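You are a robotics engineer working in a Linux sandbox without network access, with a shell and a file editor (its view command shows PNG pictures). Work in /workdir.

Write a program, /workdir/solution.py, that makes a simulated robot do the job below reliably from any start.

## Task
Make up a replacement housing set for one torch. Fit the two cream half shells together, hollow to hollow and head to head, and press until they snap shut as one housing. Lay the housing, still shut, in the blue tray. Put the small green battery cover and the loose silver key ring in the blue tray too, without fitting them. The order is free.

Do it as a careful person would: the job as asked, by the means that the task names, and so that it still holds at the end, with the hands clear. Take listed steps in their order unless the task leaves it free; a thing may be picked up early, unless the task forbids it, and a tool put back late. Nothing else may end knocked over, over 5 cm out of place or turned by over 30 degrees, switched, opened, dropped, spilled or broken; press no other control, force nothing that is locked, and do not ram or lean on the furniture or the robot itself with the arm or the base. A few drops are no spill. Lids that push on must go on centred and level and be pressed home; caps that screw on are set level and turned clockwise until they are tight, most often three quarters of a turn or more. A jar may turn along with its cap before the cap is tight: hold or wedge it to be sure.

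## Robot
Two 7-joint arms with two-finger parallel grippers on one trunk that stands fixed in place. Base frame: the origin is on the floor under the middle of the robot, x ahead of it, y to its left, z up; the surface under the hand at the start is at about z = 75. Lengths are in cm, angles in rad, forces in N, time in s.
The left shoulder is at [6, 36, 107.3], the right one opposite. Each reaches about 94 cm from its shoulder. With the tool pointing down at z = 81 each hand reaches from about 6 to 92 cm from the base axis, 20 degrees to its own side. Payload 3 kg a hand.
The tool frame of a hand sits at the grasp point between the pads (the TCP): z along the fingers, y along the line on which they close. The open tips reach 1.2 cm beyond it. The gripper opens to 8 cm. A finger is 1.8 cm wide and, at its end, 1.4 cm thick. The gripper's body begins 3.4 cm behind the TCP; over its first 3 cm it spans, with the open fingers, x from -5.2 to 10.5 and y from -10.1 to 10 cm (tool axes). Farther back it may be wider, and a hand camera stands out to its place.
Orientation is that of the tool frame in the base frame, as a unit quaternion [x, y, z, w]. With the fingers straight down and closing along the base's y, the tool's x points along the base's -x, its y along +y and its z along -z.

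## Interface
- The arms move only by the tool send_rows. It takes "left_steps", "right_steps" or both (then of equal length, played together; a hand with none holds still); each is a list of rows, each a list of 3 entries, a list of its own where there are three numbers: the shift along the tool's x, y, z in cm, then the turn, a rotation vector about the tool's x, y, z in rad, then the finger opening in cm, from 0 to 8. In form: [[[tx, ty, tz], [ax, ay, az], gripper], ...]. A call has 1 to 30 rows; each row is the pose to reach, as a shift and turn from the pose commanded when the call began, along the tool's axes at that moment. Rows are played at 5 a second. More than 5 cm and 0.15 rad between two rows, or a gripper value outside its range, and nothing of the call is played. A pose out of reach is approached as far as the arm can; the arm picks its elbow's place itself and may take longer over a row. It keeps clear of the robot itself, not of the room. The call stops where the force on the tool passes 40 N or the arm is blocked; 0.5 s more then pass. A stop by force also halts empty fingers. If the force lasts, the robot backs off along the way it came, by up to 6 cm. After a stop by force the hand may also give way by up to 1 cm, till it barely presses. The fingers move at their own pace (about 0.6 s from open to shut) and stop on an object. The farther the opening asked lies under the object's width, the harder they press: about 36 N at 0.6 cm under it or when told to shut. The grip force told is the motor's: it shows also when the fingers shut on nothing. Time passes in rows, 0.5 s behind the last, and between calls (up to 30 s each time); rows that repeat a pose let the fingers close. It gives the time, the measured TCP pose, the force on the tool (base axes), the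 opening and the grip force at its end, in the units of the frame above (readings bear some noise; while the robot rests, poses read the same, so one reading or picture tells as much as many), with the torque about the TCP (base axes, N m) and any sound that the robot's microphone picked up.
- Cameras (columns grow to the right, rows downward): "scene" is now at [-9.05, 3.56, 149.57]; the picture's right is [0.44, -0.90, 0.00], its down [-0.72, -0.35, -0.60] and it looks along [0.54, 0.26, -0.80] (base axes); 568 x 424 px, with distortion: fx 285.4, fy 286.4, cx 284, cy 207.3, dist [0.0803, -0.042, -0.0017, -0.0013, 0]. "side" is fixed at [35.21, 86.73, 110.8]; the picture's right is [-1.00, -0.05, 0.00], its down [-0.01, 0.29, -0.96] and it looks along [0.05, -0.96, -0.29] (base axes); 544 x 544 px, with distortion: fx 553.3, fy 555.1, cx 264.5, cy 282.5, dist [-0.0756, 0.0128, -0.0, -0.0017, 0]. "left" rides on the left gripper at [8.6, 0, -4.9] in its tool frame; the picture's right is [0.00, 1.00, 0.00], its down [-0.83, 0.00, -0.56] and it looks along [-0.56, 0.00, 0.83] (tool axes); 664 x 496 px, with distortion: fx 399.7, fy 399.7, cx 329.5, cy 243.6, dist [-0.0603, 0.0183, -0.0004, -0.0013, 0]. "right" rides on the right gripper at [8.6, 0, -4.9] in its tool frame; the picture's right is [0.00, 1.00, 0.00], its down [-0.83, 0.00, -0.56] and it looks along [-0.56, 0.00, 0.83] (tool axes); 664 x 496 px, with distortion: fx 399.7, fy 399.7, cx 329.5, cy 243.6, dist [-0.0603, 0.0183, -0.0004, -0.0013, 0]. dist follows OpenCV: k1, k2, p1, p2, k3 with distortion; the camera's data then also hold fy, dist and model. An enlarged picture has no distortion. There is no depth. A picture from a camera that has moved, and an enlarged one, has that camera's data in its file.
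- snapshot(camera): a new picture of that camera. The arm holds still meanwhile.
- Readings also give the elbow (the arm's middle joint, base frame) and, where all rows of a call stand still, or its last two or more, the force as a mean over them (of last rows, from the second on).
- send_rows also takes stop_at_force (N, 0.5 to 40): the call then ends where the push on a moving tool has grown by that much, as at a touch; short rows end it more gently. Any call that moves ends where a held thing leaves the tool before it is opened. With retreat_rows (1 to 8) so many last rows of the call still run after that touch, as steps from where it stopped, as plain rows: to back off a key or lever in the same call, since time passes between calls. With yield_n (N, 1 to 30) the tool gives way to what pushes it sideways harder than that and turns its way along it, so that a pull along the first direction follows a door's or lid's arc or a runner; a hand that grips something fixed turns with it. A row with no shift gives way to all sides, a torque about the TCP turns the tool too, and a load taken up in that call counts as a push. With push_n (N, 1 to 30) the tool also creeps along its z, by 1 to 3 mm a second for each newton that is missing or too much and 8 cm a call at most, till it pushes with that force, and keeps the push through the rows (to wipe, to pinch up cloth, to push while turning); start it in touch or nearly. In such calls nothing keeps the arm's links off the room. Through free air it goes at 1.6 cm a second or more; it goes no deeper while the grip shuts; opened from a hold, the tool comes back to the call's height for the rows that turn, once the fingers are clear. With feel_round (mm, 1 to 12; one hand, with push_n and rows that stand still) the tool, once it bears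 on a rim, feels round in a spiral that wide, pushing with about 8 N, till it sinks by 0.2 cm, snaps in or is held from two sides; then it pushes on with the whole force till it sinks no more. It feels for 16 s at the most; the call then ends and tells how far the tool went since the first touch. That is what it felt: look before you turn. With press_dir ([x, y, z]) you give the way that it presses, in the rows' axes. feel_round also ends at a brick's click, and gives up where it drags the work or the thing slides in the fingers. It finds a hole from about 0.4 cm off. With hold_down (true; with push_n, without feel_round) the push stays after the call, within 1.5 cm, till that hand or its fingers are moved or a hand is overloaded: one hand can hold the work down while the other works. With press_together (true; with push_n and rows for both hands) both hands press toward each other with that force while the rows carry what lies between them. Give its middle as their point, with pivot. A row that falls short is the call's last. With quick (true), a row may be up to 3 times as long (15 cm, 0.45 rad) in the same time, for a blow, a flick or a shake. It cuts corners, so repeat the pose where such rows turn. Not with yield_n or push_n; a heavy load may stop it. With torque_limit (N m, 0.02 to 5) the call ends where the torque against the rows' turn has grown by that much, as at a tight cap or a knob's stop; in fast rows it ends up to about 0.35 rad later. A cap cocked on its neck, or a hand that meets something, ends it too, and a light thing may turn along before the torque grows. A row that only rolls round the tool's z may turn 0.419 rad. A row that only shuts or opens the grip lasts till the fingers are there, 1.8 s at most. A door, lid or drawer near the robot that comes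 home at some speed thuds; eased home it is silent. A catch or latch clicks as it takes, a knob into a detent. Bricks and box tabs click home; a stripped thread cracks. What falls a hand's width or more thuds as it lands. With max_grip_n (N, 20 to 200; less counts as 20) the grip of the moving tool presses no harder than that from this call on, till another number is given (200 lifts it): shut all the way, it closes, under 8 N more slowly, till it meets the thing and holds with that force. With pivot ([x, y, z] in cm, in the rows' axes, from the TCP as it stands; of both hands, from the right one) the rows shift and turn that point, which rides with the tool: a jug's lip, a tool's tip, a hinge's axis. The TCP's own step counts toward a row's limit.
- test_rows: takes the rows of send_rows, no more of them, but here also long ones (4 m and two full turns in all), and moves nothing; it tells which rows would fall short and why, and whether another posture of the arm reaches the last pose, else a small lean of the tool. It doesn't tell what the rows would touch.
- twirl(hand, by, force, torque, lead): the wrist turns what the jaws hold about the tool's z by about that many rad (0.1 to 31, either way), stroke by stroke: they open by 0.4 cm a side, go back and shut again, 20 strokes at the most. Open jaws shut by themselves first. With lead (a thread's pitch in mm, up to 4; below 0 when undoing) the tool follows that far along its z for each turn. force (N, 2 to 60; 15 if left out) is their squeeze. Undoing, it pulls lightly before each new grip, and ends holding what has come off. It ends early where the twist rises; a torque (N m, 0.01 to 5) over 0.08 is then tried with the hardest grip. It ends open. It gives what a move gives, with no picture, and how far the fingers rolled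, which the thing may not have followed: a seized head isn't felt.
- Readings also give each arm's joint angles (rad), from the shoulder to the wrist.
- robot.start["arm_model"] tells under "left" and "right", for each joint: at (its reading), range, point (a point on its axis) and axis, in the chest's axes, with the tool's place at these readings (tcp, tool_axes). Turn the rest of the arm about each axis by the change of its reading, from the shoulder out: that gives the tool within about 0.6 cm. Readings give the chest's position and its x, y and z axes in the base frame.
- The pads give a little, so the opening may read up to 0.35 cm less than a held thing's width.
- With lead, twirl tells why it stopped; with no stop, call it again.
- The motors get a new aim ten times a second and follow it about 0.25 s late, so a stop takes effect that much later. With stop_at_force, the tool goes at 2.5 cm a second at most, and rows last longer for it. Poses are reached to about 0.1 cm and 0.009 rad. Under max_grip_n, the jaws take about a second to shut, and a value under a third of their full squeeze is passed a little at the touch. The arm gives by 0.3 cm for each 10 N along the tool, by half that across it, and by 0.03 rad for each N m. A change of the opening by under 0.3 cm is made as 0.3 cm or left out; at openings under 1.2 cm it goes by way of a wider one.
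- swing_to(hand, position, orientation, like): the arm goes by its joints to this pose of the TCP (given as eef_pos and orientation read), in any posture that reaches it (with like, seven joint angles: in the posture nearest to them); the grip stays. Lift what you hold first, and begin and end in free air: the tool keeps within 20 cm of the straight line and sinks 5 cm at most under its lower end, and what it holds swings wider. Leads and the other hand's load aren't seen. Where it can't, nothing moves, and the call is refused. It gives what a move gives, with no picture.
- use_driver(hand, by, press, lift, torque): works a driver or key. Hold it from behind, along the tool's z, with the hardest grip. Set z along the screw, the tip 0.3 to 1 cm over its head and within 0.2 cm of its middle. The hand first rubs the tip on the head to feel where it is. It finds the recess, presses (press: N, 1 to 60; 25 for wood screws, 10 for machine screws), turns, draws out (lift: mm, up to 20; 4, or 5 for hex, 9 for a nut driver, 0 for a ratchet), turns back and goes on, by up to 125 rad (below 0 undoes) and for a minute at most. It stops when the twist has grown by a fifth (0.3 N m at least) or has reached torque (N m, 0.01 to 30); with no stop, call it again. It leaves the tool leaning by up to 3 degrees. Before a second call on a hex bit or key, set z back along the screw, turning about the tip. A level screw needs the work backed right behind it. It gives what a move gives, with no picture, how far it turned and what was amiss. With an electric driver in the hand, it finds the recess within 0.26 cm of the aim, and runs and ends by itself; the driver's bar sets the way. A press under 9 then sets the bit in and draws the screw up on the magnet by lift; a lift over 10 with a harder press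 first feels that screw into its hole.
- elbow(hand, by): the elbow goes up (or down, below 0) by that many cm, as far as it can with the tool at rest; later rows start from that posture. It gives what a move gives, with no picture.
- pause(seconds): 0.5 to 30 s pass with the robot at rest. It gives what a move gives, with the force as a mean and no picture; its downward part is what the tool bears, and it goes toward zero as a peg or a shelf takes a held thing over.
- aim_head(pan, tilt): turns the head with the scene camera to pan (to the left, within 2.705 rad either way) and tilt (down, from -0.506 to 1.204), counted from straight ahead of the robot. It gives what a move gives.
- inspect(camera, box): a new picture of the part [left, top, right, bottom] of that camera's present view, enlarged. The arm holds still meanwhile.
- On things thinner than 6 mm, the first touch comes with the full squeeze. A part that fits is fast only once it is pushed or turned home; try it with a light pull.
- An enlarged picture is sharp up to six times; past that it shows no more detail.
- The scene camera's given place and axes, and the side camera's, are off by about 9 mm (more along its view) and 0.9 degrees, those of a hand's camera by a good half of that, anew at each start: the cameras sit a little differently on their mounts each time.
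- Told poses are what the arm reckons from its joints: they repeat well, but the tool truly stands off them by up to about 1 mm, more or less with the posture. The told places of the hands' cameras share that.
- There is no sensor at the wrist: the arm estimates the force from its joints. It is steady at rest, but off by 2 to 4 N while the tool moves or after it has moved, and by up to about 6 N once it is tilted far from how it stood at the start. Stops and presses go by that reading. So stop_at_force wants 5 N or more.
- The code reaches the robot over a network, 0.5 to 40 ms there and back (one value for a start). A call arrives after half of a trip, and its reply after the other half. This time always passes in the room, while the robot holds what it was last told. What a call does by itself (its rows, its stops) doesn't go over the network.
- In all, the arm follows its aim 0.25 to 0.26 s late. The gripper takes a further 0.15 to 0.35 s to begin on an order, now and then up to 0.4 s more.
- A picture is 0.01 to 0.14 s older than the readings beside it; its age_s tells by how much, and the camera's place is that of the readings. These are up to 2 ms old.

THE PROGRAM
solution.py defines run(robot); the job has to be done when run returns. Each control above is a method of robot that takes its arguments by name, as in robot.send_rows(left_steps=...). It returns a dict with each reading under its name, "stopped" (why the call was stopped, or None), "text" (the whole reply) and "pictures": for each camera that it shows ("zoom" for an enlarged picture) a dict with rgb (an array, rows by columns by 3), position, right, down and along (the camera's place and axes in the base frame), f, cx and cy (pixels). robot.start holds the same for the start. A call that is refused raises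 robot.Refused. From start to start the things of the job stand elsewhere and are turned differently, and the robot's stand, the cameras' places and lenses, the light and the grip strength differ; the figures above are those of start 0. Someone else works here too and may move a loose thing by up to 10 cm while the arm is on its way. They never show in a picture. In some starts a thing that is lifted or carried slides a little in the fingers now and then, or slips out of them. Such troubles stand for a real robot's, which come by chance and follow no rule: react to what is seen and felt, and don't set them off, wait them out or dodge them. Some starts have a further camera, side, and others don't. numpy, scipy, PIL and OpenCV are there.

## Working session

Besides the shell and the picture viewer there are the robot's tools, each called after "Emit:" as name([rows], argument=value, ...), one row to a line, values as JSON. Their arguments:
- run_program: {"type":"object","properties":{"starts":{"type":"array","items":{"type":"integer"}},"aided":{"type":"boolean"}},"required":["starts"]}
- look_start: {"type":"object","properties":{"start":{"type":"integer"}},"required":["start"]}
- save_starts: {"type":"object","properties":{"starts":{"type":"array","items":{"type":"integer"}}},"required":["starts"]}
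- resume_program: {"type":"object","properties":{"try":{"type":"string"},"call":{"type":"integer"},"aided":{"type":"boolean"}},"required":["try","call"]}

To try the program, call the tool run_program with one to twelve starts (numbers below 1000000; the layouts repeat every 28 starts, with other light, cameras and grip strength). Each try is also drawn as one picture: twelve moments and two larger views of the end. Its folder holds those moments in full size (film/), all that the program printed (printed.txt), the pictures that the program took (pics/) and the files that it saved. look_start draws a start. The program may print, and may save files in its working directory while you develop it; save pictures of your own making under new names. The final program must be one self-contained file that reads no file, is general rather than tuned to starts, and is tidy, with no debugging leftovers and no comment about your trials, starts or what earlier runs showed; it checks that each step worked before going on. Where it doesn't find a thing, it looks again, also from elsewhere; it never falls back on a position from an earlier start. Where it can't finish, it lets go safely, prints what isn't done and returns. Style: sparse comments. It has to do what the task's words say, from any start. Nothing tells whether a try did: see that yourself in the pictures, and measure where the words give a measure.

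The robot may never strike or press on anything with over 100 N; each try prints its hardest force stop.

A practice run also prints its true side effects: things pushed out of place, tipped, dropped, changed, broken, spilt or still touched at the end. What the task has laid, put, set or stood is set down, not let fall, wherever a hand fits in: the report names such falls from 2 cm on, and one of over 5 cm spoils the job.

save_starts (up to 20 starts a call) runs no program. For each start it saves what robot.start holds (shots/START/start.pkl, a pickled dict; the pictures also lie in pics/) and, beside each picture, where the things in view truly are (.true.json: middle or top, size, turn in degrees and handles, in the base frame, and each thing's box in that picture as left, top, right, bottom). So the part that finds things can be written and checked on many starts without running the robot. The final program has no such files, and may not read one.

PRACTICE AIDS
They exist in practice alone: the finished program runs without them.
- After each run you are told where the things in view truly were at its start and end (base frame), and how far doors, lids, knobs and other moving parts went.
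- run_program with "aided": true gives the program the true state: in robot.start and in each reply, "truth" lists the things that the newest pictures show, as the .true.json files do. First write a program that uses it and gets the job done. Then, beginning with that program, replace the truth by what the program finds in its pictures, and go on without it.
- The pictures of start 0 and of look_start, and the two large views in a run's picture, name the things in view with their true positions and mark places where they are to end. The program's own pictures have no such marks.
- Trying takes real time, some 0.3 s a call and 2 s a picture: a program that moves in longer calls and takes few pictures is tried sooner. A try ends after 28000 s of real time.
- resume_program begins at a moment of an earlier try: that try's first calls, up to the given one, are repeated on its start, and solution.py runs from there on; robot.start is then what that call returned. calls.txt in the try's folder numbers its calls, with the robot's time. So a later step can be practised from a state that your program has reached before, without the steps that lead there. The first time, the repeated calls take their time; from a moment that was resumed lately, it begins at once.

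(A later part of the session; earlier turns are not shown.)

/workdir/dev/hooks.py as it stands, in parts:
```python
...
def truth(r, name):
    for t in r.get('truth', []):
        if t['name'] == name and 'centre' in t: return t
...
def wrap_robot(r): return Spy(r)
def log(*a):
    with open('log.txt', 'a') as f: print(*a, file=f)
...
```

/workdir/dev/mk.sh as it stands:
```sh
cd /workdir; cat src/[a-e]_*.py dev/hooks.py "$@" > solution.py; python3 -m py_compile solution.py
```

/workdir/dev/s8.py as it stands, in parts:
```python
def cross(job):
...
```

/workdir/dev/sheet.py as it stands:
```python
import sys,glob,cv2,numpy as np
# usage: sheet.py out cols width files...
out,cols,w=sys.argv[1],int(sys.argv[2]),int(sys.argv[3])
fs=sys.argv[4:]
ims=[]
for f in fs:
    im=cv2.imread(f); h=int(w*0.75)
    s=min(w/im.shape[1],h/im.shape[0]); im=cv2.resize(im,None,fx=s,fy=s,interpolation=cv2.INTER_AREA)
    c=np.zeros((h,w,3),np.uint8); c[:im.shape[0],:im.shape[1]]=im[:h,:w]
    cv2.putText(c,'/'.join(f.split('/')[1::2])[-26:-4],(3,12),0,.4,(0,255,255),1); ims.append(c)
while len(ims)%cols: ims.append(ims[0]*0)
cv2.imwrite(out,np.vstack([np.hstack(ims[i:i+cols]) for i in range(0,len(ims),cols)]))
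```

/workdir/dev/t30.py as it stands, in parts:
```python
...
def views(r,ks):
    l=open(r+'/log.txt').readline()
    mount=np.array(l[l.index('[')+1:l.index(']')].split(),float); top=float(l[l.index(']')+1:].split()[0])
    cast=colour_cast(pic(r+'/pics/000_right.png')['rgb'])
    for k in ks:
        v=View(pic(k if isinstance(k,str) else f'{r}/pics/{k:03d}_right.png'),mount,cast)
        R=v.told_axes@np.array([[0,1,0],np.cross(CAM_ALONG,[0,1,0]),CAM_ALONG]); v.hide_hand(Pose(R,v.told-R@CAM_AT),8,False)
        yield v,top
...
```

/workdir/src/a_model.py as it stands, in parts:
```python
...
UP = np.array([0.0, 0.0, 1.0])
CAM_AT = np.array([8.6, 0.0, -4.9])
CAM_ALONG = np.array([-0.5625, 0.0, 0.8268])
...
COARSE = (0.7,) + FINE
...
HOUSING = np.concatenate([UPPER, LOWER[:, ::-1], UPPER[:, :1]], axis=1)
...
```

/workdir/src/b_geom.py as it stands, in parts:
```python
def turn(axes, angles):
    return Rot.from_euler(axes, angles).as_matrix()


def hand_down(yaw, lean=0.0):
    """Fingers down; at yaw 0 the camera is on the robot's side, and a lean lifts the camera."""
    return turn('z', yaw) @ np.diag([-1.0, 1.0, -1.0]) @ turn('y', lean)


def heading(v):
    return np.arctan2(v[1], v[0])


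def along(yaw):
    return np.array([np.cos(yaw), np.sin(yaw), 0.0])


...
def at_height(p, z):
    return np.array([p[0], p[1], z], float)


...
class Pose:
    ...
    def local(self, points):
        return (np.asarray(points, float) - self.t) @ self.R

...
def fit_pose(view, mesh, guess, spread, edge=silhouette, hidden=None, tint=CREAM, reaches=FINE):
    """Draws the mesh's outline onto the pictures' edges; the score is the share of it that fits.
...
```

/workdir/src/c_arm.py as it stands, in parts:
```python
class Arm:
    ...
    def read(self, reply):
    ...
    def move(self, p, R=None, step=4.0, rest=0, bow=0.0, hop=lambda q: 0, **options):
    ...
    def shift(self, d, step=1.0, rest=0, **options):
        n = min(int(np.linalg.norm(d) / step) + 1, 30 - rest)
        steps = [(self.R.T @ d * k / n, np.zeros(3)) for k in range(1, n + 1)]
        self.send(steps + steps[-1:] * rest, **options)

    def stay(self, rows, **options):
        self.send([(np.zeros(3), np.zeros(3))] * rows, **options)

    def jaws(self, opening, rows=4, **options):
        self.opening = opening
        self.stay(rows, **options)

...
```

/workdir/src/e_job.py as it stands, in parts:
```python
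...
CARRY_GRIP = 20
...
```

View /workdir/dev/m.png

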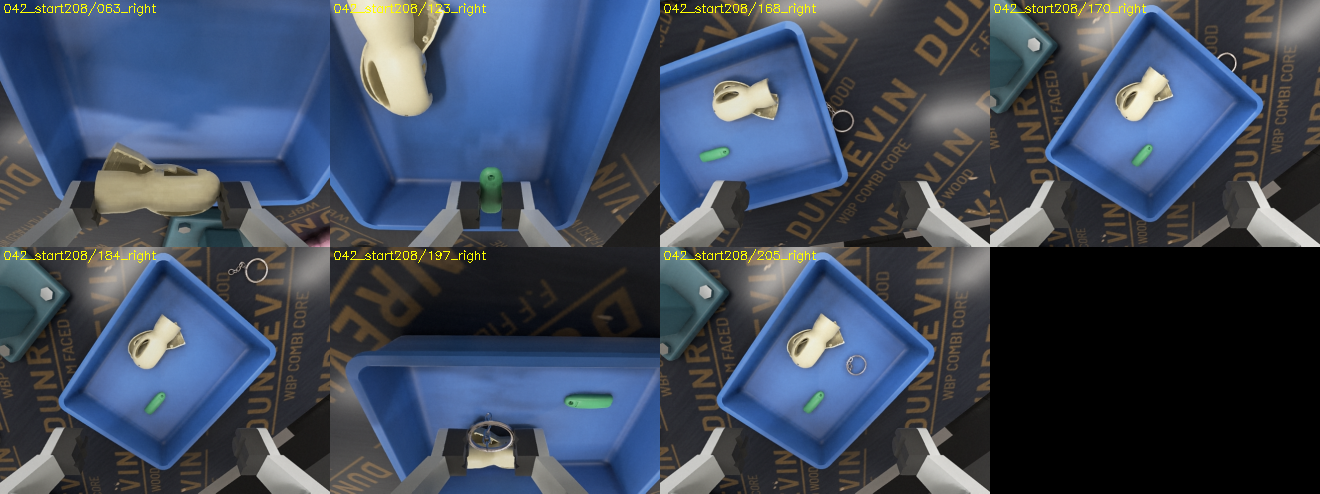

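```bash
cd /workdir; sed -n 36,52p runs/042_start208/calls.txt | cut -c1-150; sed -n 24,31p runs/042_start208/trace.txt | cut -c1-130
```

```text
36 65.6 s inspect
37 66.8 s send_rows
38 67.7 s send_rows
39 68.6 s send_rows
40 69.5 s send_rows
41 70.4 s send_rows
42 71.3 s send_rows
43 73.3 s send_rows
44 75.4 s send_rows
45 77.5 s send_rows
46 79.6 s send_rows
47 81.1 s send_rows
48 82.2 s send_rows
49 83.9 s send_rows
50 87.5 s send_rows
51 87.5 s snapshot
52 89.6 s send_rows
38 67.7 [ 32.5 -16.2  78.1] [ 0.82  0.19 -0.2   2.87 -0.26  0.14 -0.21] 6.26 [-0.2  0.4 -0.7]
39 68.6 [ 32.5 -16.2  78.1] [ 0.8   0.19 -0.17  2.87 -0.24  0.15 -0.23] 6.26 [-0.6  0.5 -1.1]
40 69.5 [ 32.5 -16.2  78.2] [ 0.8   0.19 -0.18  2.87 -0.25  0.13 -0.22] 6.26 [-1.4  1.2 -0.5]
41 70.4 [ 32.5 -16.3  78.2] [ 0.8   0.19 -0.18  2.87 -0.25  0.14 -0.23] 6.26 [-1.3  1.6 -1.3]
42 71.3 [ 32.5 -16.3  78.1] [ 0.8   0.19 -0.18  2.87 -0.25  0.14 -0.23] 6.26 [-1.3  1.2 -1. ]
43 73.3 [ 32.5 -16.3  77.8] [ 0.8   0.2  -0.18  2.86 -0.25  0.13 -0.23] 6.26 [-1.2  0.5 -0.4] stopped in row 7 (right hand): the f
44 75.4 [ 32.6 -16.2  77.6] [ 0.8   0.22 -0.18  2.86 -0.25  0.12 -0.22] 6.26 [-2.4 -1.6 13.6]
45 77.5 [ 32.6 -16.2  77.5] [ 0.79  0.22 -0.17  2.86 -0.24  0.11 -0.23] 6.22 [-1.5 -1.7 16.5]
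```

```bash
cd /workdir; cat > dev/s11.py <<'E'

def run(robot):
    r = wrap_robot(robot); arm = Arm.__new__(Arm); arm.robot, arm.name, arm.heard, arm.mount, arm.cast = r, 'right', '', np.zeros(6), np.ones(3)
    arm.read(robot.start); arm.opening = 0
    def note(tag):
        r.inspect(camera='right', box=[150, 200, 510, 470]); r.snapshot(camera='scene')
        t = r.truth
        log(tag, arm.p, arm.gap, arm.force, [(t[n]['centre'], t[n]['yaw'], t[n]['tilt']) for n in ('lower shell', 'mating upper half')])
    note('snapped')
    arm.move(at_height(arm.p, 78.9), step=0.3, max_grip_n=20); note('lift')
    arm.move(at_height(arm.p, 82.3), step=0.8); note('high')
    arm.move([38, -6, 82.3], turn('z', 0) @ arm.R, step=3); note('a')
    arm.move([43, 4, 82.3], step=3); note('b')
    arm.move([47.6, 13.9, 82.3], step=3); note('c')
E
sh dev/mk.sh dev/s11.py
```

```text
(no output)
```

Emit:
resume_program(try="runs/042_start208", call=46, aided=true)

```text
start 208: the program ran to its end; ended at 88 s after 18 calls; force stops 0; side effects: lower shell is still touched; upper shell is still touched; picture: runs/043_start208/film.png
truly, at the start (base frame, cm): lower shell middle [32.6, -16.2, 75.7], turned -26.0 degrees; blue parts tray top [44.5, 15.5, 75.3], turned 7.0 degrees; battery cover middle [55.8, -19.3, 75.2], turned 28.0 degrees; blue parts tray middle [44.5, 15.5, 77.0], turned 7.0 degrees; key ring middle [58.9, -32.0, 75.1], turned 80.0 degrees; press lever middle [63.9, 26.2, 100.2], turned to -0.0 degrees (shut 0.0, open 100.0); press ram middle [69.0, 22.0, 91.0], slid to -0.0 (shut 0.0, open 5.2); torch button middle [63.0, 36.2, 76.4], slid to -0.0 (shut 0.0, open 0.1); mating upper half middle [47.8, -3.0, 75.7], turned 90.0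 degrees; screw jar middle [56.0, 41.0, 78.0], turned 90.0 degrees; torch middle [64.0, 37.0, 76.2], turned 159.0 degrees; light module middle [68.1, -27.0, 75.5], turned -96.0 degrees; torch middle [67.8, -45.2, 76.2], turned 64.0 degrees; steel parts dish middle [40.0, 47.0, 76.7], turned 90.0 degrees; light module middle [68.4, -21.1, 75.7], turned -131.0 degrees; light module middle [72.0, -30.9, 75.5], turned -80.0 degrees
truly, at the end (base frame, cm): lower shell middle [47.8, 13.9, 80.7], turned -57.0 degrees; blue parts tray top [44.5, 15.5, 75.3], turned 7.0 degrees; battery cover middle [55.8, -19.3, 75.2], turned 28.0 degrees; blue parts tray middle [44.5, 15.5, 77.0], turned 7.0 degrees; key ring middle [58.9, -32.0, 75.1], turned 80.0 degrees; mating upper half middle [47.6, 14.0, 81.9], turned -26.0 degrees; press ram middle [69.0, 22.0, 91.0], slid to -0.0 (shut 0.0, open 5.2); press lever middle [63.9, 26.2, 100.2], turned to -0.0 degrees (shut 0.0, open 100.0); torch button middle [63.0, 36.2, 76.4], slid to -0.0 (shut 0.0, open 0.1); screw jar middle [56.0, 41.0, 78.0], turned 90.0 degrees; torch middle [64.0, 37.0, 76.2], turned 159.0 degrees; steel parts dish middle [40.0, 47.0, 76.7], turned 90.0 degrees; pliers middle [39.9, 58.8, 75.8], turned 180.0 degrees; light tester middle [86.0, 37.0, 78.1], turned 90.0 degrees; light module middle [68.4, -21.1, 75.7], turned -131.0 degrees; tester power slider middle [80.3, 39.9, 81.7], slid to 0.0 (shut 0.0, open 1.0)
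truly, parts that move: press lever turns from 0 (shut) to 100 (open) degrees: -0 at the start, -0 to -0 on the way, -0 at the end; press ram slides from 0 (shut) to 52 (open) mm: -0 at the start, -0 to -0 on the way, -0 at the end; torch button slides from 0 (shut) to 1 (open) mm: -0 at the start, -0 to -0 on the way, -0 at the end; tester power slider slides from 0 (shut) to 10 (open) mm: 0 at the start, 0 to 0 on the way, 0 at the end
```

```bash
cd /workdir; cat runs/043_start208/log.txt | cut -c1-200; python3 dev/sheet.py dev/m.png 3 400 $(ls runs/043_start208/pics/*_zoom.png | tail -6)
```

```text
snapped [ 32.59 -16.17  77.45] 6.22 [-0.9 -2.2 19.6] [([32.7, -16.3, 75.7], -57.0, 3), ([32.6, -16.1, 76.9], -27.0, 4)]
lift [ 32.56 -16.08  78.85] 6.26 [-0.2  0.1 -1.3] [([32.7, -16.2, 77.1], -57.0, 3), ([32.6, -16.0, 78.3], -26.0, 3)]
high [ 32.53 -16.12  82.4 ] 6.26 [-0.1  0.3 -1.4] [([32.7, -16.2, 80.6], -57.0, 3), ([32.6, -16.1, 81.8], -26.0, 3)]
a [38.   -6.   82.26] 6.26 [-0.5  0.7  0.2] [([38.1, -6.1, 80.5], -57.0, 3), ([38.0, -5.9, 81.7], -26.0, 3)]
b [42.95  4.02 82.31] 6.26 [-0.8 -0.4 -1.2] [([43.1, 3.9, 80.6], -57.0, 3), ([43.0, 4.1, 81.8], -26.0, 3)]
c [47.66 13.95 82.43] 6.26 [-0.6  0.  -2.1] [([47.8, 13.9, 80.7], -57.0, 3), ([47.6, 14.0, 81.9], -26.0, 3)]
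```

View /workdir/dev/m.png

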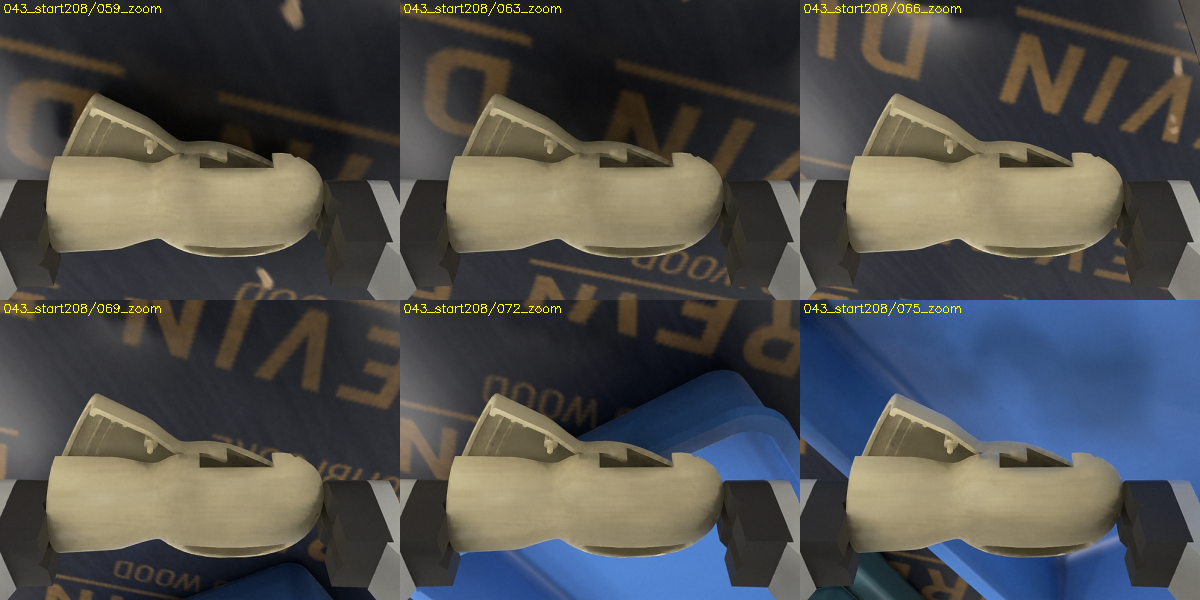

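```bash
cd /workdir; cat > dev/s11.py <<'E'

def run(robot):
    r = wrap_robot(robot); arm = Arm.__new__(Arm); arm.robot, arm.name, arm.heard, arm.mount, arm.cast = r, 'right', '', np.zeros(6), np.ones(3)
    arm.read(robot.start); arm.opening = 0
    def note(tag):
        r.inspect(camera='right', box=[150, 200, 510, 470])
        t = r.truth
        log(tag, arm.p, arm.gap, arm.force, arm.heard, [(t[n]['centre'], t[n]['yaw'], t[n]['tilt']) for n in ('lower shell', 'mating upper half') if n in t])
    note('before')
    arm.shift(-0.8 * UP, step=0.06, stop_at_force=5); note('touch')
    for force in (10, 16, 20, 24):
        arm.stay(8, push_n=force, max_grip_n=CARRY_GRIP if force < 15 else 200); note(force)
E
sh dev/mk.sh dev/s11.py; ls runs/042_start208; grep -h "^   1[06] \|^   touch" runs/042_start2*/log.txt | cut -c1-60 | paste - - - | cut -c1-170
```

```text
calls.txt
film
film.png
log.txt
pics
printed.txt
solution.py
trace.txt
   touch [0.05 0.   0.12] [0.2 2.  1.8] 6.26  : the force on	   10 [0.02 0.05 0.1 ] [0.6 1.9 8.8] 6.26  	   16 [0.07 0.09 0.09] [ 0.3 -0.2 15.7] 6.23  
   touch [-0.01 -0.04  0.13] [-0.8 -0.1  0.2] 6.27   the for	   10 [ 0.1  -0.03  0.13] [-1.3 -0.1  8.7] 6.27  	   16 [ 0.12 -0.04  0.11] [-0.9  0.2 14.5] 6.23  
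   touch [0.05 0.03 0.16] [-0.1  0.8  0.5] 6.26   the force 	   10 [0.16 0.11 0.11] [-1.7  0.5  9.7] 6.26  	   16 [0.19 0.15 0.02] [-1.5  0.1 16.4] 6.24 heard: snap 
   touch [ 0.01 -0.01  0.1 ] [0.2 0.5 2.5] 6.26   the force 	   10 [0.07 0.01 0.06] [-1.2  0.6  9.9] 6.26  	   16 [0.11 0.04 0.05] [-0.8 -0.7 15.2] 6.24  
   touch [0.07 0.   0.1 ] [ 1.5 -0.2  2.1] 6.24   the force 	   10 [0.11 0.02 0.08] [ 0.7 -0.8  9.6] 6.24  	   16 [ 0.14  0.05 -0.  ] [-0.8 -1.6 16. ] 6.22 heard: snap 
   touch [0.   0.04 0.08] [-0.2 -1.   1.5] 6.27  : the force	   10 [0.04 0.07 0.07] [-0.4 -1.   9.8] 6.27  	   16 [0.11 0.11 0.05] [-1.8 -2.6 15.5] 6.23  
   touch [0.07 0.02 0.17] [-0.6 -1.1 -1.2] 6.24   the force 	   10 [0.17 0.02 0.13] [-3.1 -1.4 11.5] 6.24  	   16 [0.25 0.02 0.01] [-2.5 -1.5 14. ] 6.22 heard: snap 
   touch [-0.02  0.03  0.11] [-0.6 -1.8  1.2] 6.26  : the fo	   10 [0.03 0.07 0.09] [-1.2 -2.6  9.7] 6.26  	   16 [0.09 0.07 0.06] [-2.8 -1.6 16.8] 6.23  
   touch [ 0.03 -0.06  0.16] [-1.2  0.5 -0.4] 6.26   the for	   10 [ 0.06 -0.01 -0.08] [-2.4 -1.6 13.6] 6.26  	   16 [ 0.12  0.04 -0.15] [-1.5 -1.7 16.5] 6.22  
   touch [0.05 0.1  0.14] [-0.1  0.   0.7] 6.27   the force 	   10 [0.1  0.12 0.12] [-0.7 -0.7  9.6] 6.27  	   16 [0.18 0.12 0.08] [-1.9 -1.1 15.7] 6.21  
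   touch [-0.01 -0.01  0.13] [ 1.6  0.1 -0.5] 6.26  : the fo	   10 [0.03 0.04 0.06] [ 0.9 -1.1 11.2] 6.26  	   16 [ 0.11  0.04 -0.01] [-1.1 -0.9 15.2] 6.21 heard: snap 
   touch [-0.04  0.02  0.09] [-0.8  2.1  0.8] 6.26   the for	   10 [0.02 0.1  0.09] [-1.7  0.2  9.9] 6.26  	   16 [ 0.01 -0.   -0.09] [-7.4 -3.7 32. ] 6.23 heard: snap 
```

Emit:
resume_program(try="runs/042_start208", call=42, aided=true)

```text
start 208: the program ran to its end; ended at 82 s after 11 calls; force stops 0; side effects: upper shell is still touched; picture: runs/044_start208/film.png
truly, at the start (base frame, cm): lower shell middle [32.6, -16.2, 75.7], turned -26.0 degrees; blue parts tray top [44.5, 15.5, 75.3], turned 7.0 degrees; battery cover middle [55.8, -19.3, 75.2], turned 28.0 degrees; blue parts tray middle [44.5, 15.5, 77.0], turned 7.0 degrees; key ring middle [58.9, -32.0, 75.1], turned 80.0 degrees; press lever middle [63.9, 26.2, 100.2], turned to -0.0 degrees (shut 0.0, open 100.0); press ram middle [69.0, 22.0, 91.0], slid to -0.0 (shut 0.0, open 5.2); torch button middle [63.0, 36.2, 76.4], slid to -0.0 (shut 0.0, open 0.1); mating upper half middle [47.8, -3.0, 75.7], turned 90.0 degrees; screw jar middle [56.0, 41.0, 78.0], turned 90.0 degrees; torch middle [64.0, 37.0, 76.2], turned 159.0 degrees; light module middle [68.1, -27.0, 75.5], turned -96.0 degrees; torch middle [67.8, -45.2, 76.2], turned 64.0 degrees; steel parts dish middle [40.0, 47.0, 76.7], turned 90.0 degrees; light module middle [68.4, -21.1, 75.7], turned -131.0 degrees; light module middle [72.0, -30.9, 75.5], turned -80.0 degrees
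truly, at the end (base frame, cm): lower shell middle [32.7, -16.1, 75.7], turned -27.0 degrees; blue parts tray top [44.5, 15.5, 75.3], turned 7.0 degrees; battery cover middle [55.8, -19.3, 75.2], turned 28.0 degrees; blue parts tray middle [44.5, 15.5, 77.0], turned 7.0 degrees; key ring middle [58.9, -32.0, 75.1], turned 80.0 degrees; mating upper half middle [32.7, -16.0, 76.9], turned -27.0 degrees; steel parts dish middle [40.0, 47.0, 76.7], turned 90.0 degrees; light module middle [68.4, -21.1, 75.7], turned -131.0 degrees; light module middle [68.1, -27.0, 75.5], turned -96.0 degrees; pliers middle [39.9, 58.8, 75.8], turned 180.0 degrees; light module middle [71.6, -22.7, 75.7], turned -106.0 degrees; light module middle [72.3, -25.5, 75.7], turned 59.0 degrees; light module middle [72.0, -30.9, 75.5], turned -80.0 degrees; light module middle [76.3, -23.7, 75.7], turned -144.0 degrees
truly, parts that move: press lever turns from 0 (shut) to 100 (open) degrees: -0 at the start, -0 to -0 on the way, -0 at the end; press ram slides from 0 (shut) to 52 (open) mm: -0 at the start, -0 to -0 on the way, -0 at the end; torch button slides from 0 (shut) to 1 (open) mm: -0 at the start, -0 to -0 on the way, -0 at the end
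```

```bash
cd /workdir; cat runs/044_start208/log.txt | cut -c1-200; sed -n 22,23p runs/042_start208/trace.txt | cut -c1-130
```

```text
before [ 32.49 -16.25  78.12] 6.26 [-1.3  1.2 -1. ]  [([32.6, -16.2, 75.7], -26.0, 4), ([32.5, -16.2, 77.4], -27.0, 5)]
touch [ 32.56 -16.25  77.68] 6.26 [-1.   0.2 -0.9]  [([32.6, -16.3, 75.7], -27.0, 5), ([32.6, -16.2, 77.0], -27.0, 5)]
10 [ 32.57 -16.2   77.65] 6.26 [0.  0.  7.2]  [([32.6, -16.2, 75.7], -27.0, 4), ([32.6, -16.1, 77.0], -27.0, 5)]
16 [ 32.58 -16.14  77.65] 6.22 [-1.2 -0.9 16. ]  [([32.6, -16.2, 75.7], -27.0, 4), ([32.6, -16.1, 77.0], -27.0, 4)]
20 [ 32.58 -16.13  77.52] 6.22 [-1.5 -1.5 19.5] heard: snap [([32.6, -16.2, 75.7], -27.0, 4), ([32.6, -16.1, 76.9], -27.0, 4)]
24 [ 32.6  -16.11  77.52] 6.22 [-2.7 -0.9 25.6] heard: snap [([32.7, -16.1, 75.7], -27.0, 4), ([32.7, -16.0, 76.9], -27.0, 4)]
34 65.5 [ 34.3 -12.2  78.8] [ 0.8   0.22 -0.11  2.76 -0.17  0.21 -0.25] 6.26 [ 0.6  1.  -0.1]
37 66.8 [ 32.5 -16.2  78.8] [ 0.81  0.16 -0.18  2.88 -0.25  0.15 -0.23] 6.26 [ 0.1  0.5 -0.9]
```

```bash
cd /workdir; cat > dev/s11.py <<'E'

def run(robot):
    r = wrap_robot(robot); arm = Arm.__new__(Arm); arm.robot, arm.name, arm.heard, arm.mount, arm.cast = r, 'right', '', np.zeros(6), np.ones(3)
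    arm.read(robot.start); arm.opening = 0
    def note(tag):
        r.inspect(camera='right', box=[150, 200, 510, 470])
        t = r.truth
        log(tag, arm.p, arm.gap, arm.force, arm.heard, [(t[n]['centre'], t[n]['yaw'], t[n]['tilt']) for n in ('lower shell', 'mating upper half') if n in t])
    note('now')
    if arm.force[2] < 5:
        for k in range(4):
            arm.stay(2, push_n=10, max_grip_n=CARRY_GRIP); note(k)
E
sh dev/mk.sh dev/s11.py
```

```text
(no output)
```

Emit:
resume_program(try="runs/042_start208", call=43, aided=true)

```text
start 208: the program ran to its end; ended at 77 s after 9 calls; force stops 0; side effects: lower shell is still touched; upper shell is still touched; picture: runs/045_start208/film.png
truly, at the start (base frame, cm): lower shell middle [32.6, -16.2, 75.7], turned -26.0 degrees; blue parts tray top [44.5, 15.5, 75.3], turned 7.0 degrees; battery cover middle [55.8, -19.3, 75.2], turned 28.0 degrees; blue parts tray middle [44.5, 15.5, 77.0], turned 7.0 degrees; key ring middle [58.9, -32.0, 75.1], turned 80.0 degrees; press lever middle [63.9, 26.2, 100.2], turned to -0.0 degrees (shut 0.0, open 100.0); press ram middle [69.0, 22.0, 91.0], slid to -0.0 (shut 0.0, open 5.2); torch button middle [63.0, 36.2, 76.4], slid to -0.0 (shut 0.0, open 0.1); mating upper half middle [47.8, -3.0, 75.7], turned 90.0 degrees; screw jar middle [56.0, 41.0, 78.0], turned 90.0 degrees; torch middle [64.0, 37.0, 76.2], turned 159.0 degrees; light module middle [68.1, -27.0, 75.5], turned -96.0 degrees; torch middle [67.8, -45.2, 76.2], turned 64.0 degrees; steel parts dish middle [40.0, 47.0, 76.7], turned 90.0 degrees; light module middle [68.4, -21.1, 75.7], turned -131.0 degrees; light module middle [72.0, -30.9, 75.5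], turned -80.0 degrees
truly, at the end (base frame, cm): lower shell middle [32.7, -16.4, 75.7], turned -57.0 degrees; blue parts tray top [44.5, 15.5, 75.3], turned 7.0 degrees; battery cover middle [55.8, -19.3, 75.2], turned 28.0 degrees; blue parts tray middle [44.5, 15.5, 77.0], turned 7.0 degrees; key ring middle [58.9, -32.0, 75.1], turned 80.0 degrees; mating upper half middle [32.6, -16.2, 77.0], turned -26.0 degrees; steel parts dish middle [40.0, 47.0, 76.7], turned 90.0 degrees; light module middle [68.4, -21.1, 75.7], turned -131.0 degrees; light module middle [68.1, -27.0, 75.5], turned -96.0 degrees; pliers middle [39.9, 58.8, 75.8], turned 180.0 degrees; light module middle [71.6, -22.7, 75.7], turned -106.0 degrees; light module middle [72.3, -25.5, 75.7], turned 59.0 degrees; light module middle [72.0, -30.9, 75.5], turned -80.0 degrees; light module middle [76.3, -23.7, 75.7], turned -144.0 degrees
truly, parts that move: press lever turns from 0 (shut) to 100 (open) degrees: -0 at the start, -0 to -0 on the way, -0 at the end; press ram slides from 0 (shut) to 52 (open) mm: -0 at the start, -0 to -0 on the way, -0 at the end; torch button slides from 0 (shut) to 1 (open) mm: -0 at the start, -0 to -0 on the way, -0 at the end
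```

Emit:
resume_program(try="runs/042_start208", call=44, aided=true)

```text
start 208: the program ran to its end; ended at 75 s after 1 calls; force stops 0; side effects: upper shell is still touched; picture: runs/046_start208/film.png
truly, at the start (base frame, cm): lower shell middle [32.6, -16.2, 75.7], turned -26.0 degrees; blue parts tray top [44.5, 15.5, 75.3], turned 7.0 degrees; battery cover middle [55.8, -19.3, 75.2], turned 28.0 degrees; blue parts tray middle [44.5, 15.5, 77.0], turned 7.0 degrees; key ring middle [58.9, -32.0, 75.1], turned 80.0 degrees; press lever middle [63.9, 26.2, 100.2], turned to -0.0 degrees (shut 0.0, open 100.0); press ram middle [69.0, 22.0, 91.0], slid to -0.0 (shut 0.0, open 5.2); torch button middle [63.0, 36.2, 76.4], slid to -0.0 (shut 0.0, open 0.1); mating upper half middle [47.8, -3.0, 75.7], turned 90.0 degrees; screw jar middle [56.0, 41.0, 78.0], turned 90.0 degrees; torch middle [64.0, 37.0, 76.2], turned 159.0 degrees; light module middle [68.1, -27.0, 75.5], turned -96.0 degrees; torch middle [67.8, -45.2, 76.2], turned 64.0 degrees; steel parts dish middle [40.0, 47.0, 76.7], turned 90.0 degrees; light module middle [68.4, -21.1, 75.7], turned -131.0 degrees; light module middle [72.0, -30.9, 75.5], turned -80.0 degrees
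truly, at the end (base frame, cm): lower shell middle [32.7, -16.4, 75.7], turned -57.0 degrees; blue parts tray top [44.5, 15.5, 75.3], turned 7.0 degrees; battery cover middle [55.8, -19.3, 75.2], turned 28.0 degrees; blue parts tray middle [44.5, 15.5, 77.0], turned 7.0 degrees; key ring middle [58.9, -32.0, 75.1], turned 80.0 degrees; mating upper half middle [32.6, -16.2, 77.0], turned -27.0 degrees; steel parts dish middle [40.0, 47.0, 76.7], turned 90.0 degrees; light module middle [68.4, -21.1, 75.7], turned -131.0 degrees; light module middle [68.1, -27.0, 75.5], turned -96.0 degrees; pliers middle [39.9, 58.8, 75.8], turned 180.0 degrees; light module middle [71.6, -22.7, 75.7], turned -106.0 degrees; light module middle [72.3, -25.5, 75.7], turned 59.0 degrees; light module middle [72.0, -30.9, 75.5], turned -80.0 degrees; light module middle [76.3, -23.7, 75.7], turned -144.0 degrees
truly, parts that move: press lever turns from 0 (shut) to 100 (open) degrees: -0 at the start, -0 to -0 on the way, -0 at the end; press ram slides from 0 (shut) to 52 (open) mm: -0 at the start, -0 to -0 on the way, -0 at the end; torch button slides from 0 (shut) to 1 (open) mm: -0 at the start, -0 to -0 on the way, -0 at the end
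```

```bash
cd /workdir; cat runs/045_start208/log.txt runs/046_start208/log.txt | cut -c1-200
```

```text
now [ 32.5  -16.24  77.76] 6.26 [-1.2  0.5 -0.4]  [([32.6, -16.1, 75.7], -27.0, 5), ([32.5, -16.2, 77.1], -27.0, 5)]
0 [ 32.57 -16.19  77.73] 6.26 [-3.  -1.7 12. ]  [([32.6, -16.1, 75.7], -27.0, 6), ([32.6, -16.1, 77.0], -27.0, 6)]
1 [ 32.58 -16.19  77.57] 6.26 [-1.4  0.3  9.2]  [([32.7, -16.4, 75.7], -57.0, 4), ([32.6, -16.2, 77.0], -27.0, 4)]
2 [ 32.6  -16.21  77.54] 6.26 [-1.4 -0.4 11.6]  [([32.7, -16.4, 75.7], -57.0, 3), ([32.6, -16.2, 77.0], -27.0, 4)]
3 [ 32.59 -16.22  77.52] 6.26 [-0.4 -0.5  8.4]  [([32.7, -16.4, 75.7], -57.0, 3), ([32.6, -16.2, 77.0], -26.0, 3)]
now [ 32.56 -16.23  77.57] 6.26 [-2.4 -1.6 13.6]  [([32.7, -16.4, 75.7], -57.0, 4), ([32.6, -16.2, 77.0], -27.0, 4)]
```

```bash
cd /workdir; cat > dev/t34.py <<'E'
import glob,re,numpy as np
P=[]
for f in sorted(glob.glob('runs/0[234]*/log.txt')):
    cur=None
    for l in open(f):
        m=re.match(r'   (touch|\d+|more) \[([^\]]*)\] \[([^\]]*)\]',l)
        if not m: continue
        d=np.array(m[2].split(),float); F=np.array(m[3].split(),float)
        if m[1]=='touch': cur=[f[5:-8]]; P.append(cur)
        if cur is not None: cur.append((m[1],d,F,'snap' in l))
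print(len(P))
un=[(p[1][1][2]-s[1][2],s[1][2],s[0],p[0]) for p in P for s in p[2:] if not s[3]]
un.sort(reverse=True); print('unsnapped biggest sinks'); [print(' ',round(a,2),b,c,d) for a,b,c,d in un[:10]]
print('lowest', sorted((b,c,d) for a,b,c,d in un)[:10])
sn=[(round(p[1][1][2]-p[-1][1][2],2),p[-1][1][2],p[-1][0],p[0]) for p in P if p[-1][3]]
print('snapped',len(sn),np.percentile([s[0] for s in sn],[0,10,50,90,100]),sorted(sn,reverse=True)[:6])
import collections; print(collections.Counter(s[2] for s in sn))
t=np.array([p[1][1][2] for p in P]); print('touch',np.percentile(t,[0,5,50,95,100]), [(p[0],p[1][1][2]) for p in P if not p[-1][3]])
E
python3 dev/t34.py
```

```text
56
unsnapped biggest sinks
  0.32 -0.1 more 036_start118
  0.32 -0.1 more 036_start118
  0.31 -0.15 16 042_start208
  0.26 -0.04 more 036_start118
  0.24 -0.08 10 042_start208
  0.23 -0.04 27 036_start118
  0.22 -0.04 27 023_start15
  0.22 -0.04 24 023_start15
  0.21 -0.02 24 036_start118
  0.2 -0.01 20 036_start118
lowest [(np.float64(-0.22), 'more', '035_start16'), (np.float64(-0.15), '16', '042_start208'), (np.float64(-0.15), 'more', '035_start16'), (np.float64(-0.11), '16', '035_start16'), (np.float64(-0.11), '20', '035_start16'), (np.float64(-0.11), '30', '035_start16'), (np.float64(-0.11), 'more', '035_start16'), (np.float64(-0.1), '24', '035_start16'), (np.float64(-0.1), '27', '035_start16'), (np.float64(-0.1), 'more', '036_start118')]
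snapped 52 [0.1   0.12  0.14  0.207 0.36 ] [(np.float64(0.36), np.float64(-0.2), '20', '042_start208'), (np.float64(0.33), np.float64(-0.14), '30', '036_start118'), (np.float64(0.29), np.float64(-0.11), '30', '023_start15'), (np.float64(0.23), np.float64(-0.07), '20', '036_start108'), (np.float64(0.21), np.float64(-0.07), '16', '030_start14'), (np.float64(0.21), np.float64(-0.08), '24', '036_start105')]
Counter({'20': 18, '24': 15, '16': 14, '30': 3, '27': 2})
touch [-0.29    0.05    0.13    0.1825  1.71  ] [('030_start10', np.float64(1.71)), ('035_start16', np.float64(-0.08)), ('035_start18', np.float64(-0.29)), ('036_start118', np.float64(0.22))]
```

```bash
cd /workdir; for r in 036_start118 023_start15 035_start16 035_start18; do echo $r; grep -E "^   (touch|[0-9]+|more) |^  in hand" runs/$r/log.txt | sed -E 's/ +/ /g; s/the force.*//' | cut -c1-62 | head -16 | paste - - ; done
```

```text
036_start118
 in hand 6.26 [ 0.032 -0.032 -0.023] [-0.2 0.1 -0.2] 1.0	 touch [0.02 0.07 0.22] [-0.1 0.4 1.8] 6.26 
 10 [0.05 0.09 0.21] [-0.5 0.2 10.6] 6.26 	 16 [0.1 0.13 0.2 ] [-1.7 -1. 15.5] 6.21 
 20 [0.13 0.15 0.2 ] [-1. -0.5 19.9] 6.21 	 24 [0.17 0.15 0.23] [-1.7 -1. 22.7] 6.21 
 27 [0.21 0.17 0.23] [-1.4 -1. 27.2] 6.21 	 30 [0.26 0.22 0.19] [-1.6 -1.6 29.4] 6.21 
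 more [0.32 0.26 0.2 ] [-2.7 -2.2 34.3] 6.21 	 more [0.37 0.3 0.18] [-1.8 -2. 38.1] 6.21 
 more [ 0.41 0.35 -0.04] [-0.7 -0.6 36.3] 6.24 	 more [ 0.45 0.36 -0.1 ] [-0.8 0.7 38.6] 6.21 
 more [ 0.45 0.37 -0.1 ] [0. 0. 0.9] 6.21 	 in hand 6.26 [ 0.039 -0.041 0.296] [-0.1 0.2 4.6] 1.0
 touch [-0.05 -0.01 0.19] [-0.5 0.2 -1.4] 6.26 	 10 [0.04 0.04 0.13] [-2.8 -0.9 9. ] 6.26 
023_start15
 in hand 6.26 [0.021 0.156 0.023] [-0.1 -0.1 0.1] 0.99	 touch [-0.01 -0.03 0.18] [0.1 0.2 0.9] 6.26 
 10 [-0.01 -0.02 0.03] [-0.3 -2.2 15.8] 6.28 	 16 [ 0.01 -0.01 -0.02] [ 0.2 0. 15.6] 6.24 
 20 [ 0.02 -0.01 -0.02] [-0.3 -0.4 19.4] 6.24 	 24 [ 0.02 -0.02 -0.04] [-0.9 -1.2 25.9] 6.24 
 27 [ 0.03 -0.02 -0.04] [-0.9 -1.1 26.2] 6.24 	 30 [ 0.02 -0.03 -0.11] [-1.2 -0.3 29.8] 6.24 heard: snap 
035_start16
 in hand 6.26 [ 0.035 -0.115 0.054] [-0.3 0.3 1. ] 1.0	 touch [ 0.01 0.05 -0.08] [ 0.1 0.6 -0.6] 6.26 : 
 10 [ 0.06 0.09 -0.09] [-1. -0.6 9.9] 6.26 	 16 [ 0.12 0.11 -0.11] [-2.6 -0.3 16.8] 6.19 
 20 [ 0.15 0.15 -0.11] [-0.7 -1. 18.1] 6.19 	 24 [ 0.2 0.19 -0.1 ] [-1.3 0.2 22.9] 6.19 
 27 [ 0.24 0.22 -0.1 ] [-2. -0.7 28.8] 6.19 	 30 [ 0.3 0.24 -0.11] [ 0.3 -1.5 28.1] 6.19 
 more [ 0.3 0.27 -0.11] [-0.3 -0.2 33. ] 6.19 	 more [ 0.36 0.3 -0.15] [ 0.6 -0.7 36.6] 6.23 
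 more [ 0.42 0.3 -0.22] [0.1 0.3 0.2] 6.23 	 in hand 6.26 [-0.008 -0.051 0.043] [0.6 0. 5.3] 1.0
 touch [ 0.03 -0.02 0.18] [-0.1 -0.4 1.1] 6.26 	 10 [0.08 0.05 0.16] [-0.9 -1.4 9.7] 6.26 
 16 [0.11 0.12 0.12] [-1.7 -2.8 15. ] 6.23 	 20 [0.16 0.1 0.03] [-1.8 -1.5 17.7] 6.23 heard: snap 
035_start18
 in hand 6.25 [ 0.008 -0.136 -0.072] [-0.1 -0. 0.6] 1.0	 touch [-0.1 0.03 -0.29] [-0.3 -0.3 0.6] 6.25 
 in hand 6.25 [-0.025 -0.112 -0.06 ] [-0.1 0. 0.6] 1.0	 touch [-0.07 -0.01 0.09] [-1. 0.7 1.8] 6.25 : 
 10 [0.03 0.1 0.06] [-1.2 -0.3 10.5] 6.25 	 16 [0.08 0.15 0.03] [-0.5 0.4 15.7] 6.22 
 20 [ 0.14 0.16 -0.07] [-1.9 -0.1 20.2] 6.22 heard: snap 	
```

```bash
cd /workdir; cat > dev/s11.py <<'E'

def run(robot):
    r = wrap_robot(robot); arm = Arm.__new__(Arm); arm.robot, arm.name, arm.heard, arm.mount, arm.cast = r, 'right', '', np.zeros(6), np.ones(3)
    arm.read(robot.start); arm.opening = 0
    def note(tag):
        r.inspect(camera='right', box=[150, 150, 510, 420])
        t = r.truth
        log(tag, arm.p, arm.gap, arm.force, arm.heard, [(t[n]['centre'], t[n]['yaw'], t[n]['tilt']) for n in ('lower shell', 'mating upper half') if n in t])
    arm.shift(0.4 * UP, step=0.1); arm.jaws(7.5, 5); arm.shift(6 * UP); note('free')
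    c = np.array(r.truth['lower shell']['centre']); yaw = np.radians((r.truth['lower shell']['yaw'] + r.truth['mating upper half']['yaw']) / 2)
    p = at_height(c + 2.0 * along(yaw), 76.5); arm.opening = 5.5
    arm.move(p + 6 * UP, hand_down(yaw)); arm.move(p, step=0.5, stop_at_force=8); note('down')
    for f in (20, 35, 60, 200):
        arm.jaws(0, 8, max_grip_n=f); note(f)
    arm.jaws(5.5, 5); arm.shift(6 * UP); note('after')
E
sh dev/mk.sh dev/s11.py
```

```text
(no output)
```

Emit:
resume_program(try="runs/042_start208", call=46, aided=true)

```text
start 208: the program ran to its end; ended at 109 s after 18 calls; force stops 0; side effects: none; picture: runs/047_start208/film.png
truly, at the start (base frame, cm): lower shell middle [32.6, -16.2, 75.7], turned -26.0 degrees; blue parts tray top [44.5, 15.5, 75.3], turned 7.0 degrees; battery cover middle [55.8, -19.3, 75.2], turned 28.0 degrees; blue parts tray middle [44.5, 15.5, 77.0], turned 7.0 degrees; key ring middle [58.9, -32.0, 75.1], turned 80.0 degrees; press lever middle [63.9, 26.2, 100.2], turned to -0.0 degrees (shut 0.0, open 100.0); press ram middle [69.0, 22.0, 91.0], slid to -0.0 (shut 0.0, open 5.2); torch button middle [63.0, 36.2, 76.4], slid to -0.0 (shut 0.0, open 0.1); mating upper half middle [47.8, -3.0, 75.7], turned 90.0 degrees; screw jar middle [56.0, 41.0, 78.0], turned 90.0 degrees; torch middle [64.0, 37.0, 76.2], turned 159.0 degrees; light module middle [68.1, -27.0, 75.5], turned -96.0 degrees; torch middle [67.8, -45.2, 76.2], turned 64.0 degrees; steel parts dish middle [40.0, 47.0, 76.7], turned 90.0 degrees; light module middle [68.4, -21.1, 75.7], turned -131.0 degrees; light module middle [72.0, -30.9, 75.5], turned -80.0 degrees
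truly, at the end (base frame, cm): lower shell middle [32.5, -16.1, 75.7], turned -41.0 degrees; blue parts tray top [44.5, 15.5, 75.3], turned 7.0 degrees; battery cover middle [55.8, -19.3, 75.2], turned 28.0 degrees; blue parts tray middle [44.5, 15.5, 77.0], turned 7.0 degrees; key ring middle [58.9, -32.0, 75.1], turned 80.0 degrees; mating upper half middle [32.8, -15.6, 76.7], turned -34.0 degrees; light module middle [68.4, -21.1, 75.7], turned -131.0 degrees; light module middle [68.1, -27.0, 75.5], turned -96.0 degrees; steel parts dish middle [40.0, 47.0, 76.7], turned 90.0 degrees; pliers middle [39.9, 58.8, 75.8], turned 180.0 degrees; light module middle [71.6, -22.7, 75.7], turned -106.0 degrees; light module middle [72.3, -25.5, 75.7], turned 59.0 degrees; light module middle [72.0, -30.9, 75.5], turned -80.0 degrees; light module middle [76.3, -23.7, 75.7], turned -144.0 degrees; light module middle [76.5, -27.5, 75.7], turned -95.0 degrees; light module middle [78.0, -21.3, 75.8], turned -68.0 degrees
truly, parts that move: press lever turns from 0 (shut) to 100 (open) degrees: -0 at the start, -0 to -0 on the way, -0 at the end; press ram slides from 0 (shut) to 52 (open) mm: -0 at the start, -0 to -0 on the way, -0 at the end; torch button slides from 0 (shut) to 1 (open) mm: -0 at the start, -0 to -0 on the way, -0 at the end
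```

```bash
cd /workdir; cat runs/047_start208/log.txt | cut -c1-200; python3 dev/sheet.py dev/m.png 3 360 $(ls runs/047_start208/pics/*_zoom.png | tail -7 | sed -n '1p;6,7p')
```

```text
free [ 32.49 -16.31  83.1 ] 7.51 [-0.5  0.9  0.8] heard: snap [([32.7, -16.3, 75.7], -57.0, 4), ([32.7, -16.2, 76.9], -27.0, 4)]
down [ 34.24 -17.72  76.49] 5.51 [0.1 0.5 0.1] heard: snap [([32.7, -16.3, 75.7], -57.0, 4), ([32.7, -16.2, 76.9], -27.0, 4)]
20 [ 34.23 -17.71  76.49] 3.94 [ 0.1  0.6 -0.1] heard: snap [([32.7, -16.2, 75.7], -54.0, 4), ([32.6, -16.1, 76.9], -25.0, 4)]
35 [ 34.23 -17.71  76.49] 2.92 [0.  0.6 0. ] heard: snapheard: pop [([32.3, -16.2, 75.7], -41.0, 6), ([32.5, -16.0, 76.9], -34.0, 6)]
60 [ 34.23 -17.71  76.49] 2.89 [0.1 0.7 0.2] heard: snapheard: pop [([32.3, -16.2, 75.7], -41.0, 6), ([32.5, -16.0, 76.9], -34.0, 6)]
200 [ 34.23 -17.71  76.49] 2.89 [ 0.2  0.5 -0.1] heard: snapheard: pop [([32.3, -16.2, 75.7], -41.0, 6), ([32.5, -16.0, 76.9], -34.0, 6)]
after [ 34.18 -17.68  82.43] 5.51 [-0.7  0.2 -0.8] heard: snapheard: popheard: snap [([32.5, -16.1, 75.7], -41.0, 22), ([32.8, -15.6, 76.7], -34.0, 22)]
```

View /workdir/dev/m.png

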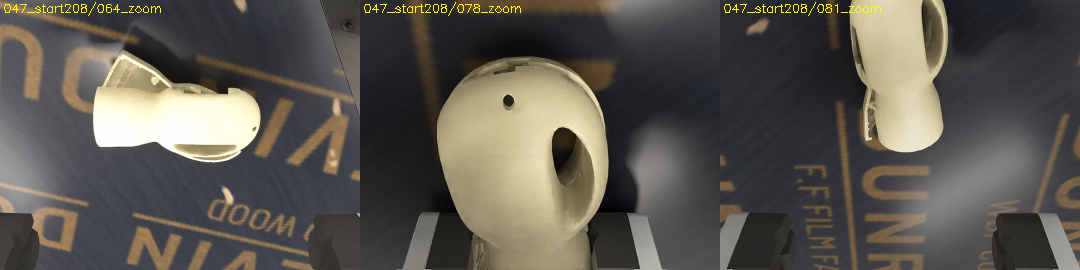

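```bash
cd /workdir; sh dev/mk.sh; cat >> dev/t34.py <<'E'
print('---')
st=sorted([(round(float(a[1][2]-b[1][2]),2),b[0],p[0]) for p in P for a,b in zip(p[1:],p[2:]) if not b[3]],reverse=True); print(st[:8])
hi=sorted([(float(s[1][2]),s[0],p[0]) for p in P for s in p[2:] if not s[3] and s[0]=='16'],reverse=True); print(hi[:6])
E
python3 dev/t34.py | sed -n '/---/,$p'
cat > dev/t35.py <<'E'
from dev.t30 import *
from multiprocessing import Pool
def one(r):
    fs=sorted(glob.glob(r+'/pics/*_right.png'))[9:]
    for f,(v,top) in zip(fs,views(r,fs)):
        R=v.told_axes@np.array([[0,1,0],np.cross(CAM_ALONG,[0,1,0]),CAM_ALONG]); hand=Pose(R,v.told-R@CAM_AT)
        if not (81.8<hand.t[2]<82.8 and R[2,2]<-0.99 and hand.t[1]>3): continue
        v.clear[:]=1; fits=[]
        for side in (0,1):
            level=turn('z',heading(R[:,1])+side*np.pi); g=Pose(level,hand.t-1.3*UP-level@[-0.03,-0.12,0])
            fits.append(fit_pose(v,HOUSING,g,[0.1,0.3,0.2,0.1,0.05,0.05],reaches=COARSE,hidden=lambda p: abs(hand.local(p)[:,1])>3.03))
        b=max(fits,key=lambda f:f.score)
        return r[5:],f[-13:-10],round(float(b.score),2)
if __name__=='__main__':
    with Pool() as p: print(sorted([x for x in p.map(one,sorted(glob.glob('runs/03[056]_*')+glob.glob('runs/042_*'))) if x],key=lambda x:x[2]))
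E
python3 -m dev.t35
```

```text
---
[(0.24, '10', '042_start208'), (0.22, 'more', '036_start118'), (0.15, '10', '023_start15'), (0.13, '16', '036_start118'), (0.09, '10', '036_start104'), (0.08, '16', '036_start108'), (0.07, 'more', '035_start16'), (0.07, '16', '042_start208')]
[(0.2, '16', '036_start118'), (0.15, '16', '035_start17'), (0.13, '16', '030_start4'), (0.13, '16', '030_start13'), (0.12, '16', '036_start106'), (0.12, '16', '036_start103')]
[('036_start108', '131', 0.45), ('042_start208', '063', 0.5), ('030_start5', '066', 0.52), ('036_start106', '101', 0.52), ('042_start204', '096', 0.53), ('036_start109', '069', 0.62), ('030_start10', '209', 0.69), ('042_start201', '066', 0.69), ('030_start7', '068', 0.7), ('042_start206', '063', 0.7), ('035_start16', '134', 0.72), ('030_start1', '067', 0.74), ('042_start209', '069', 0.76), ('042_start203', '070', 0.77), ('030_start8', '116', 0.78), ('042_start207', '068', 0.78), ('035_start7', '105', 0.84), ('030_start13', '063', 0.85), ('036_start126', '065', 0.87), ('042_start205', '188', 0.91), ('042_start202', '067', 0.92), ('036_start112', '065', 0.94), ('030_start12', '116', 0.96), ('035_start17', '108', 0.96), ('036_start118', '127', 0.97), ('030_start3', '063', 0.98), ('036_start105', '067', 0.98), ('036_start114', '068', 0.98), ('042_start200', '078', 0.98), ('030_start4', '065', 0.99), ('036_start103', '070', 0.99), ('036_start107', '072', 0.99), ('030_start14', '063', 1.0), ('035_start18', '160', 1.0), ('036_start104', '069', 1.0), ('036_start110', '066', 1.0), ('042_start210', '063', 1.0), ('042_start211', '089', 1.0)]
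```

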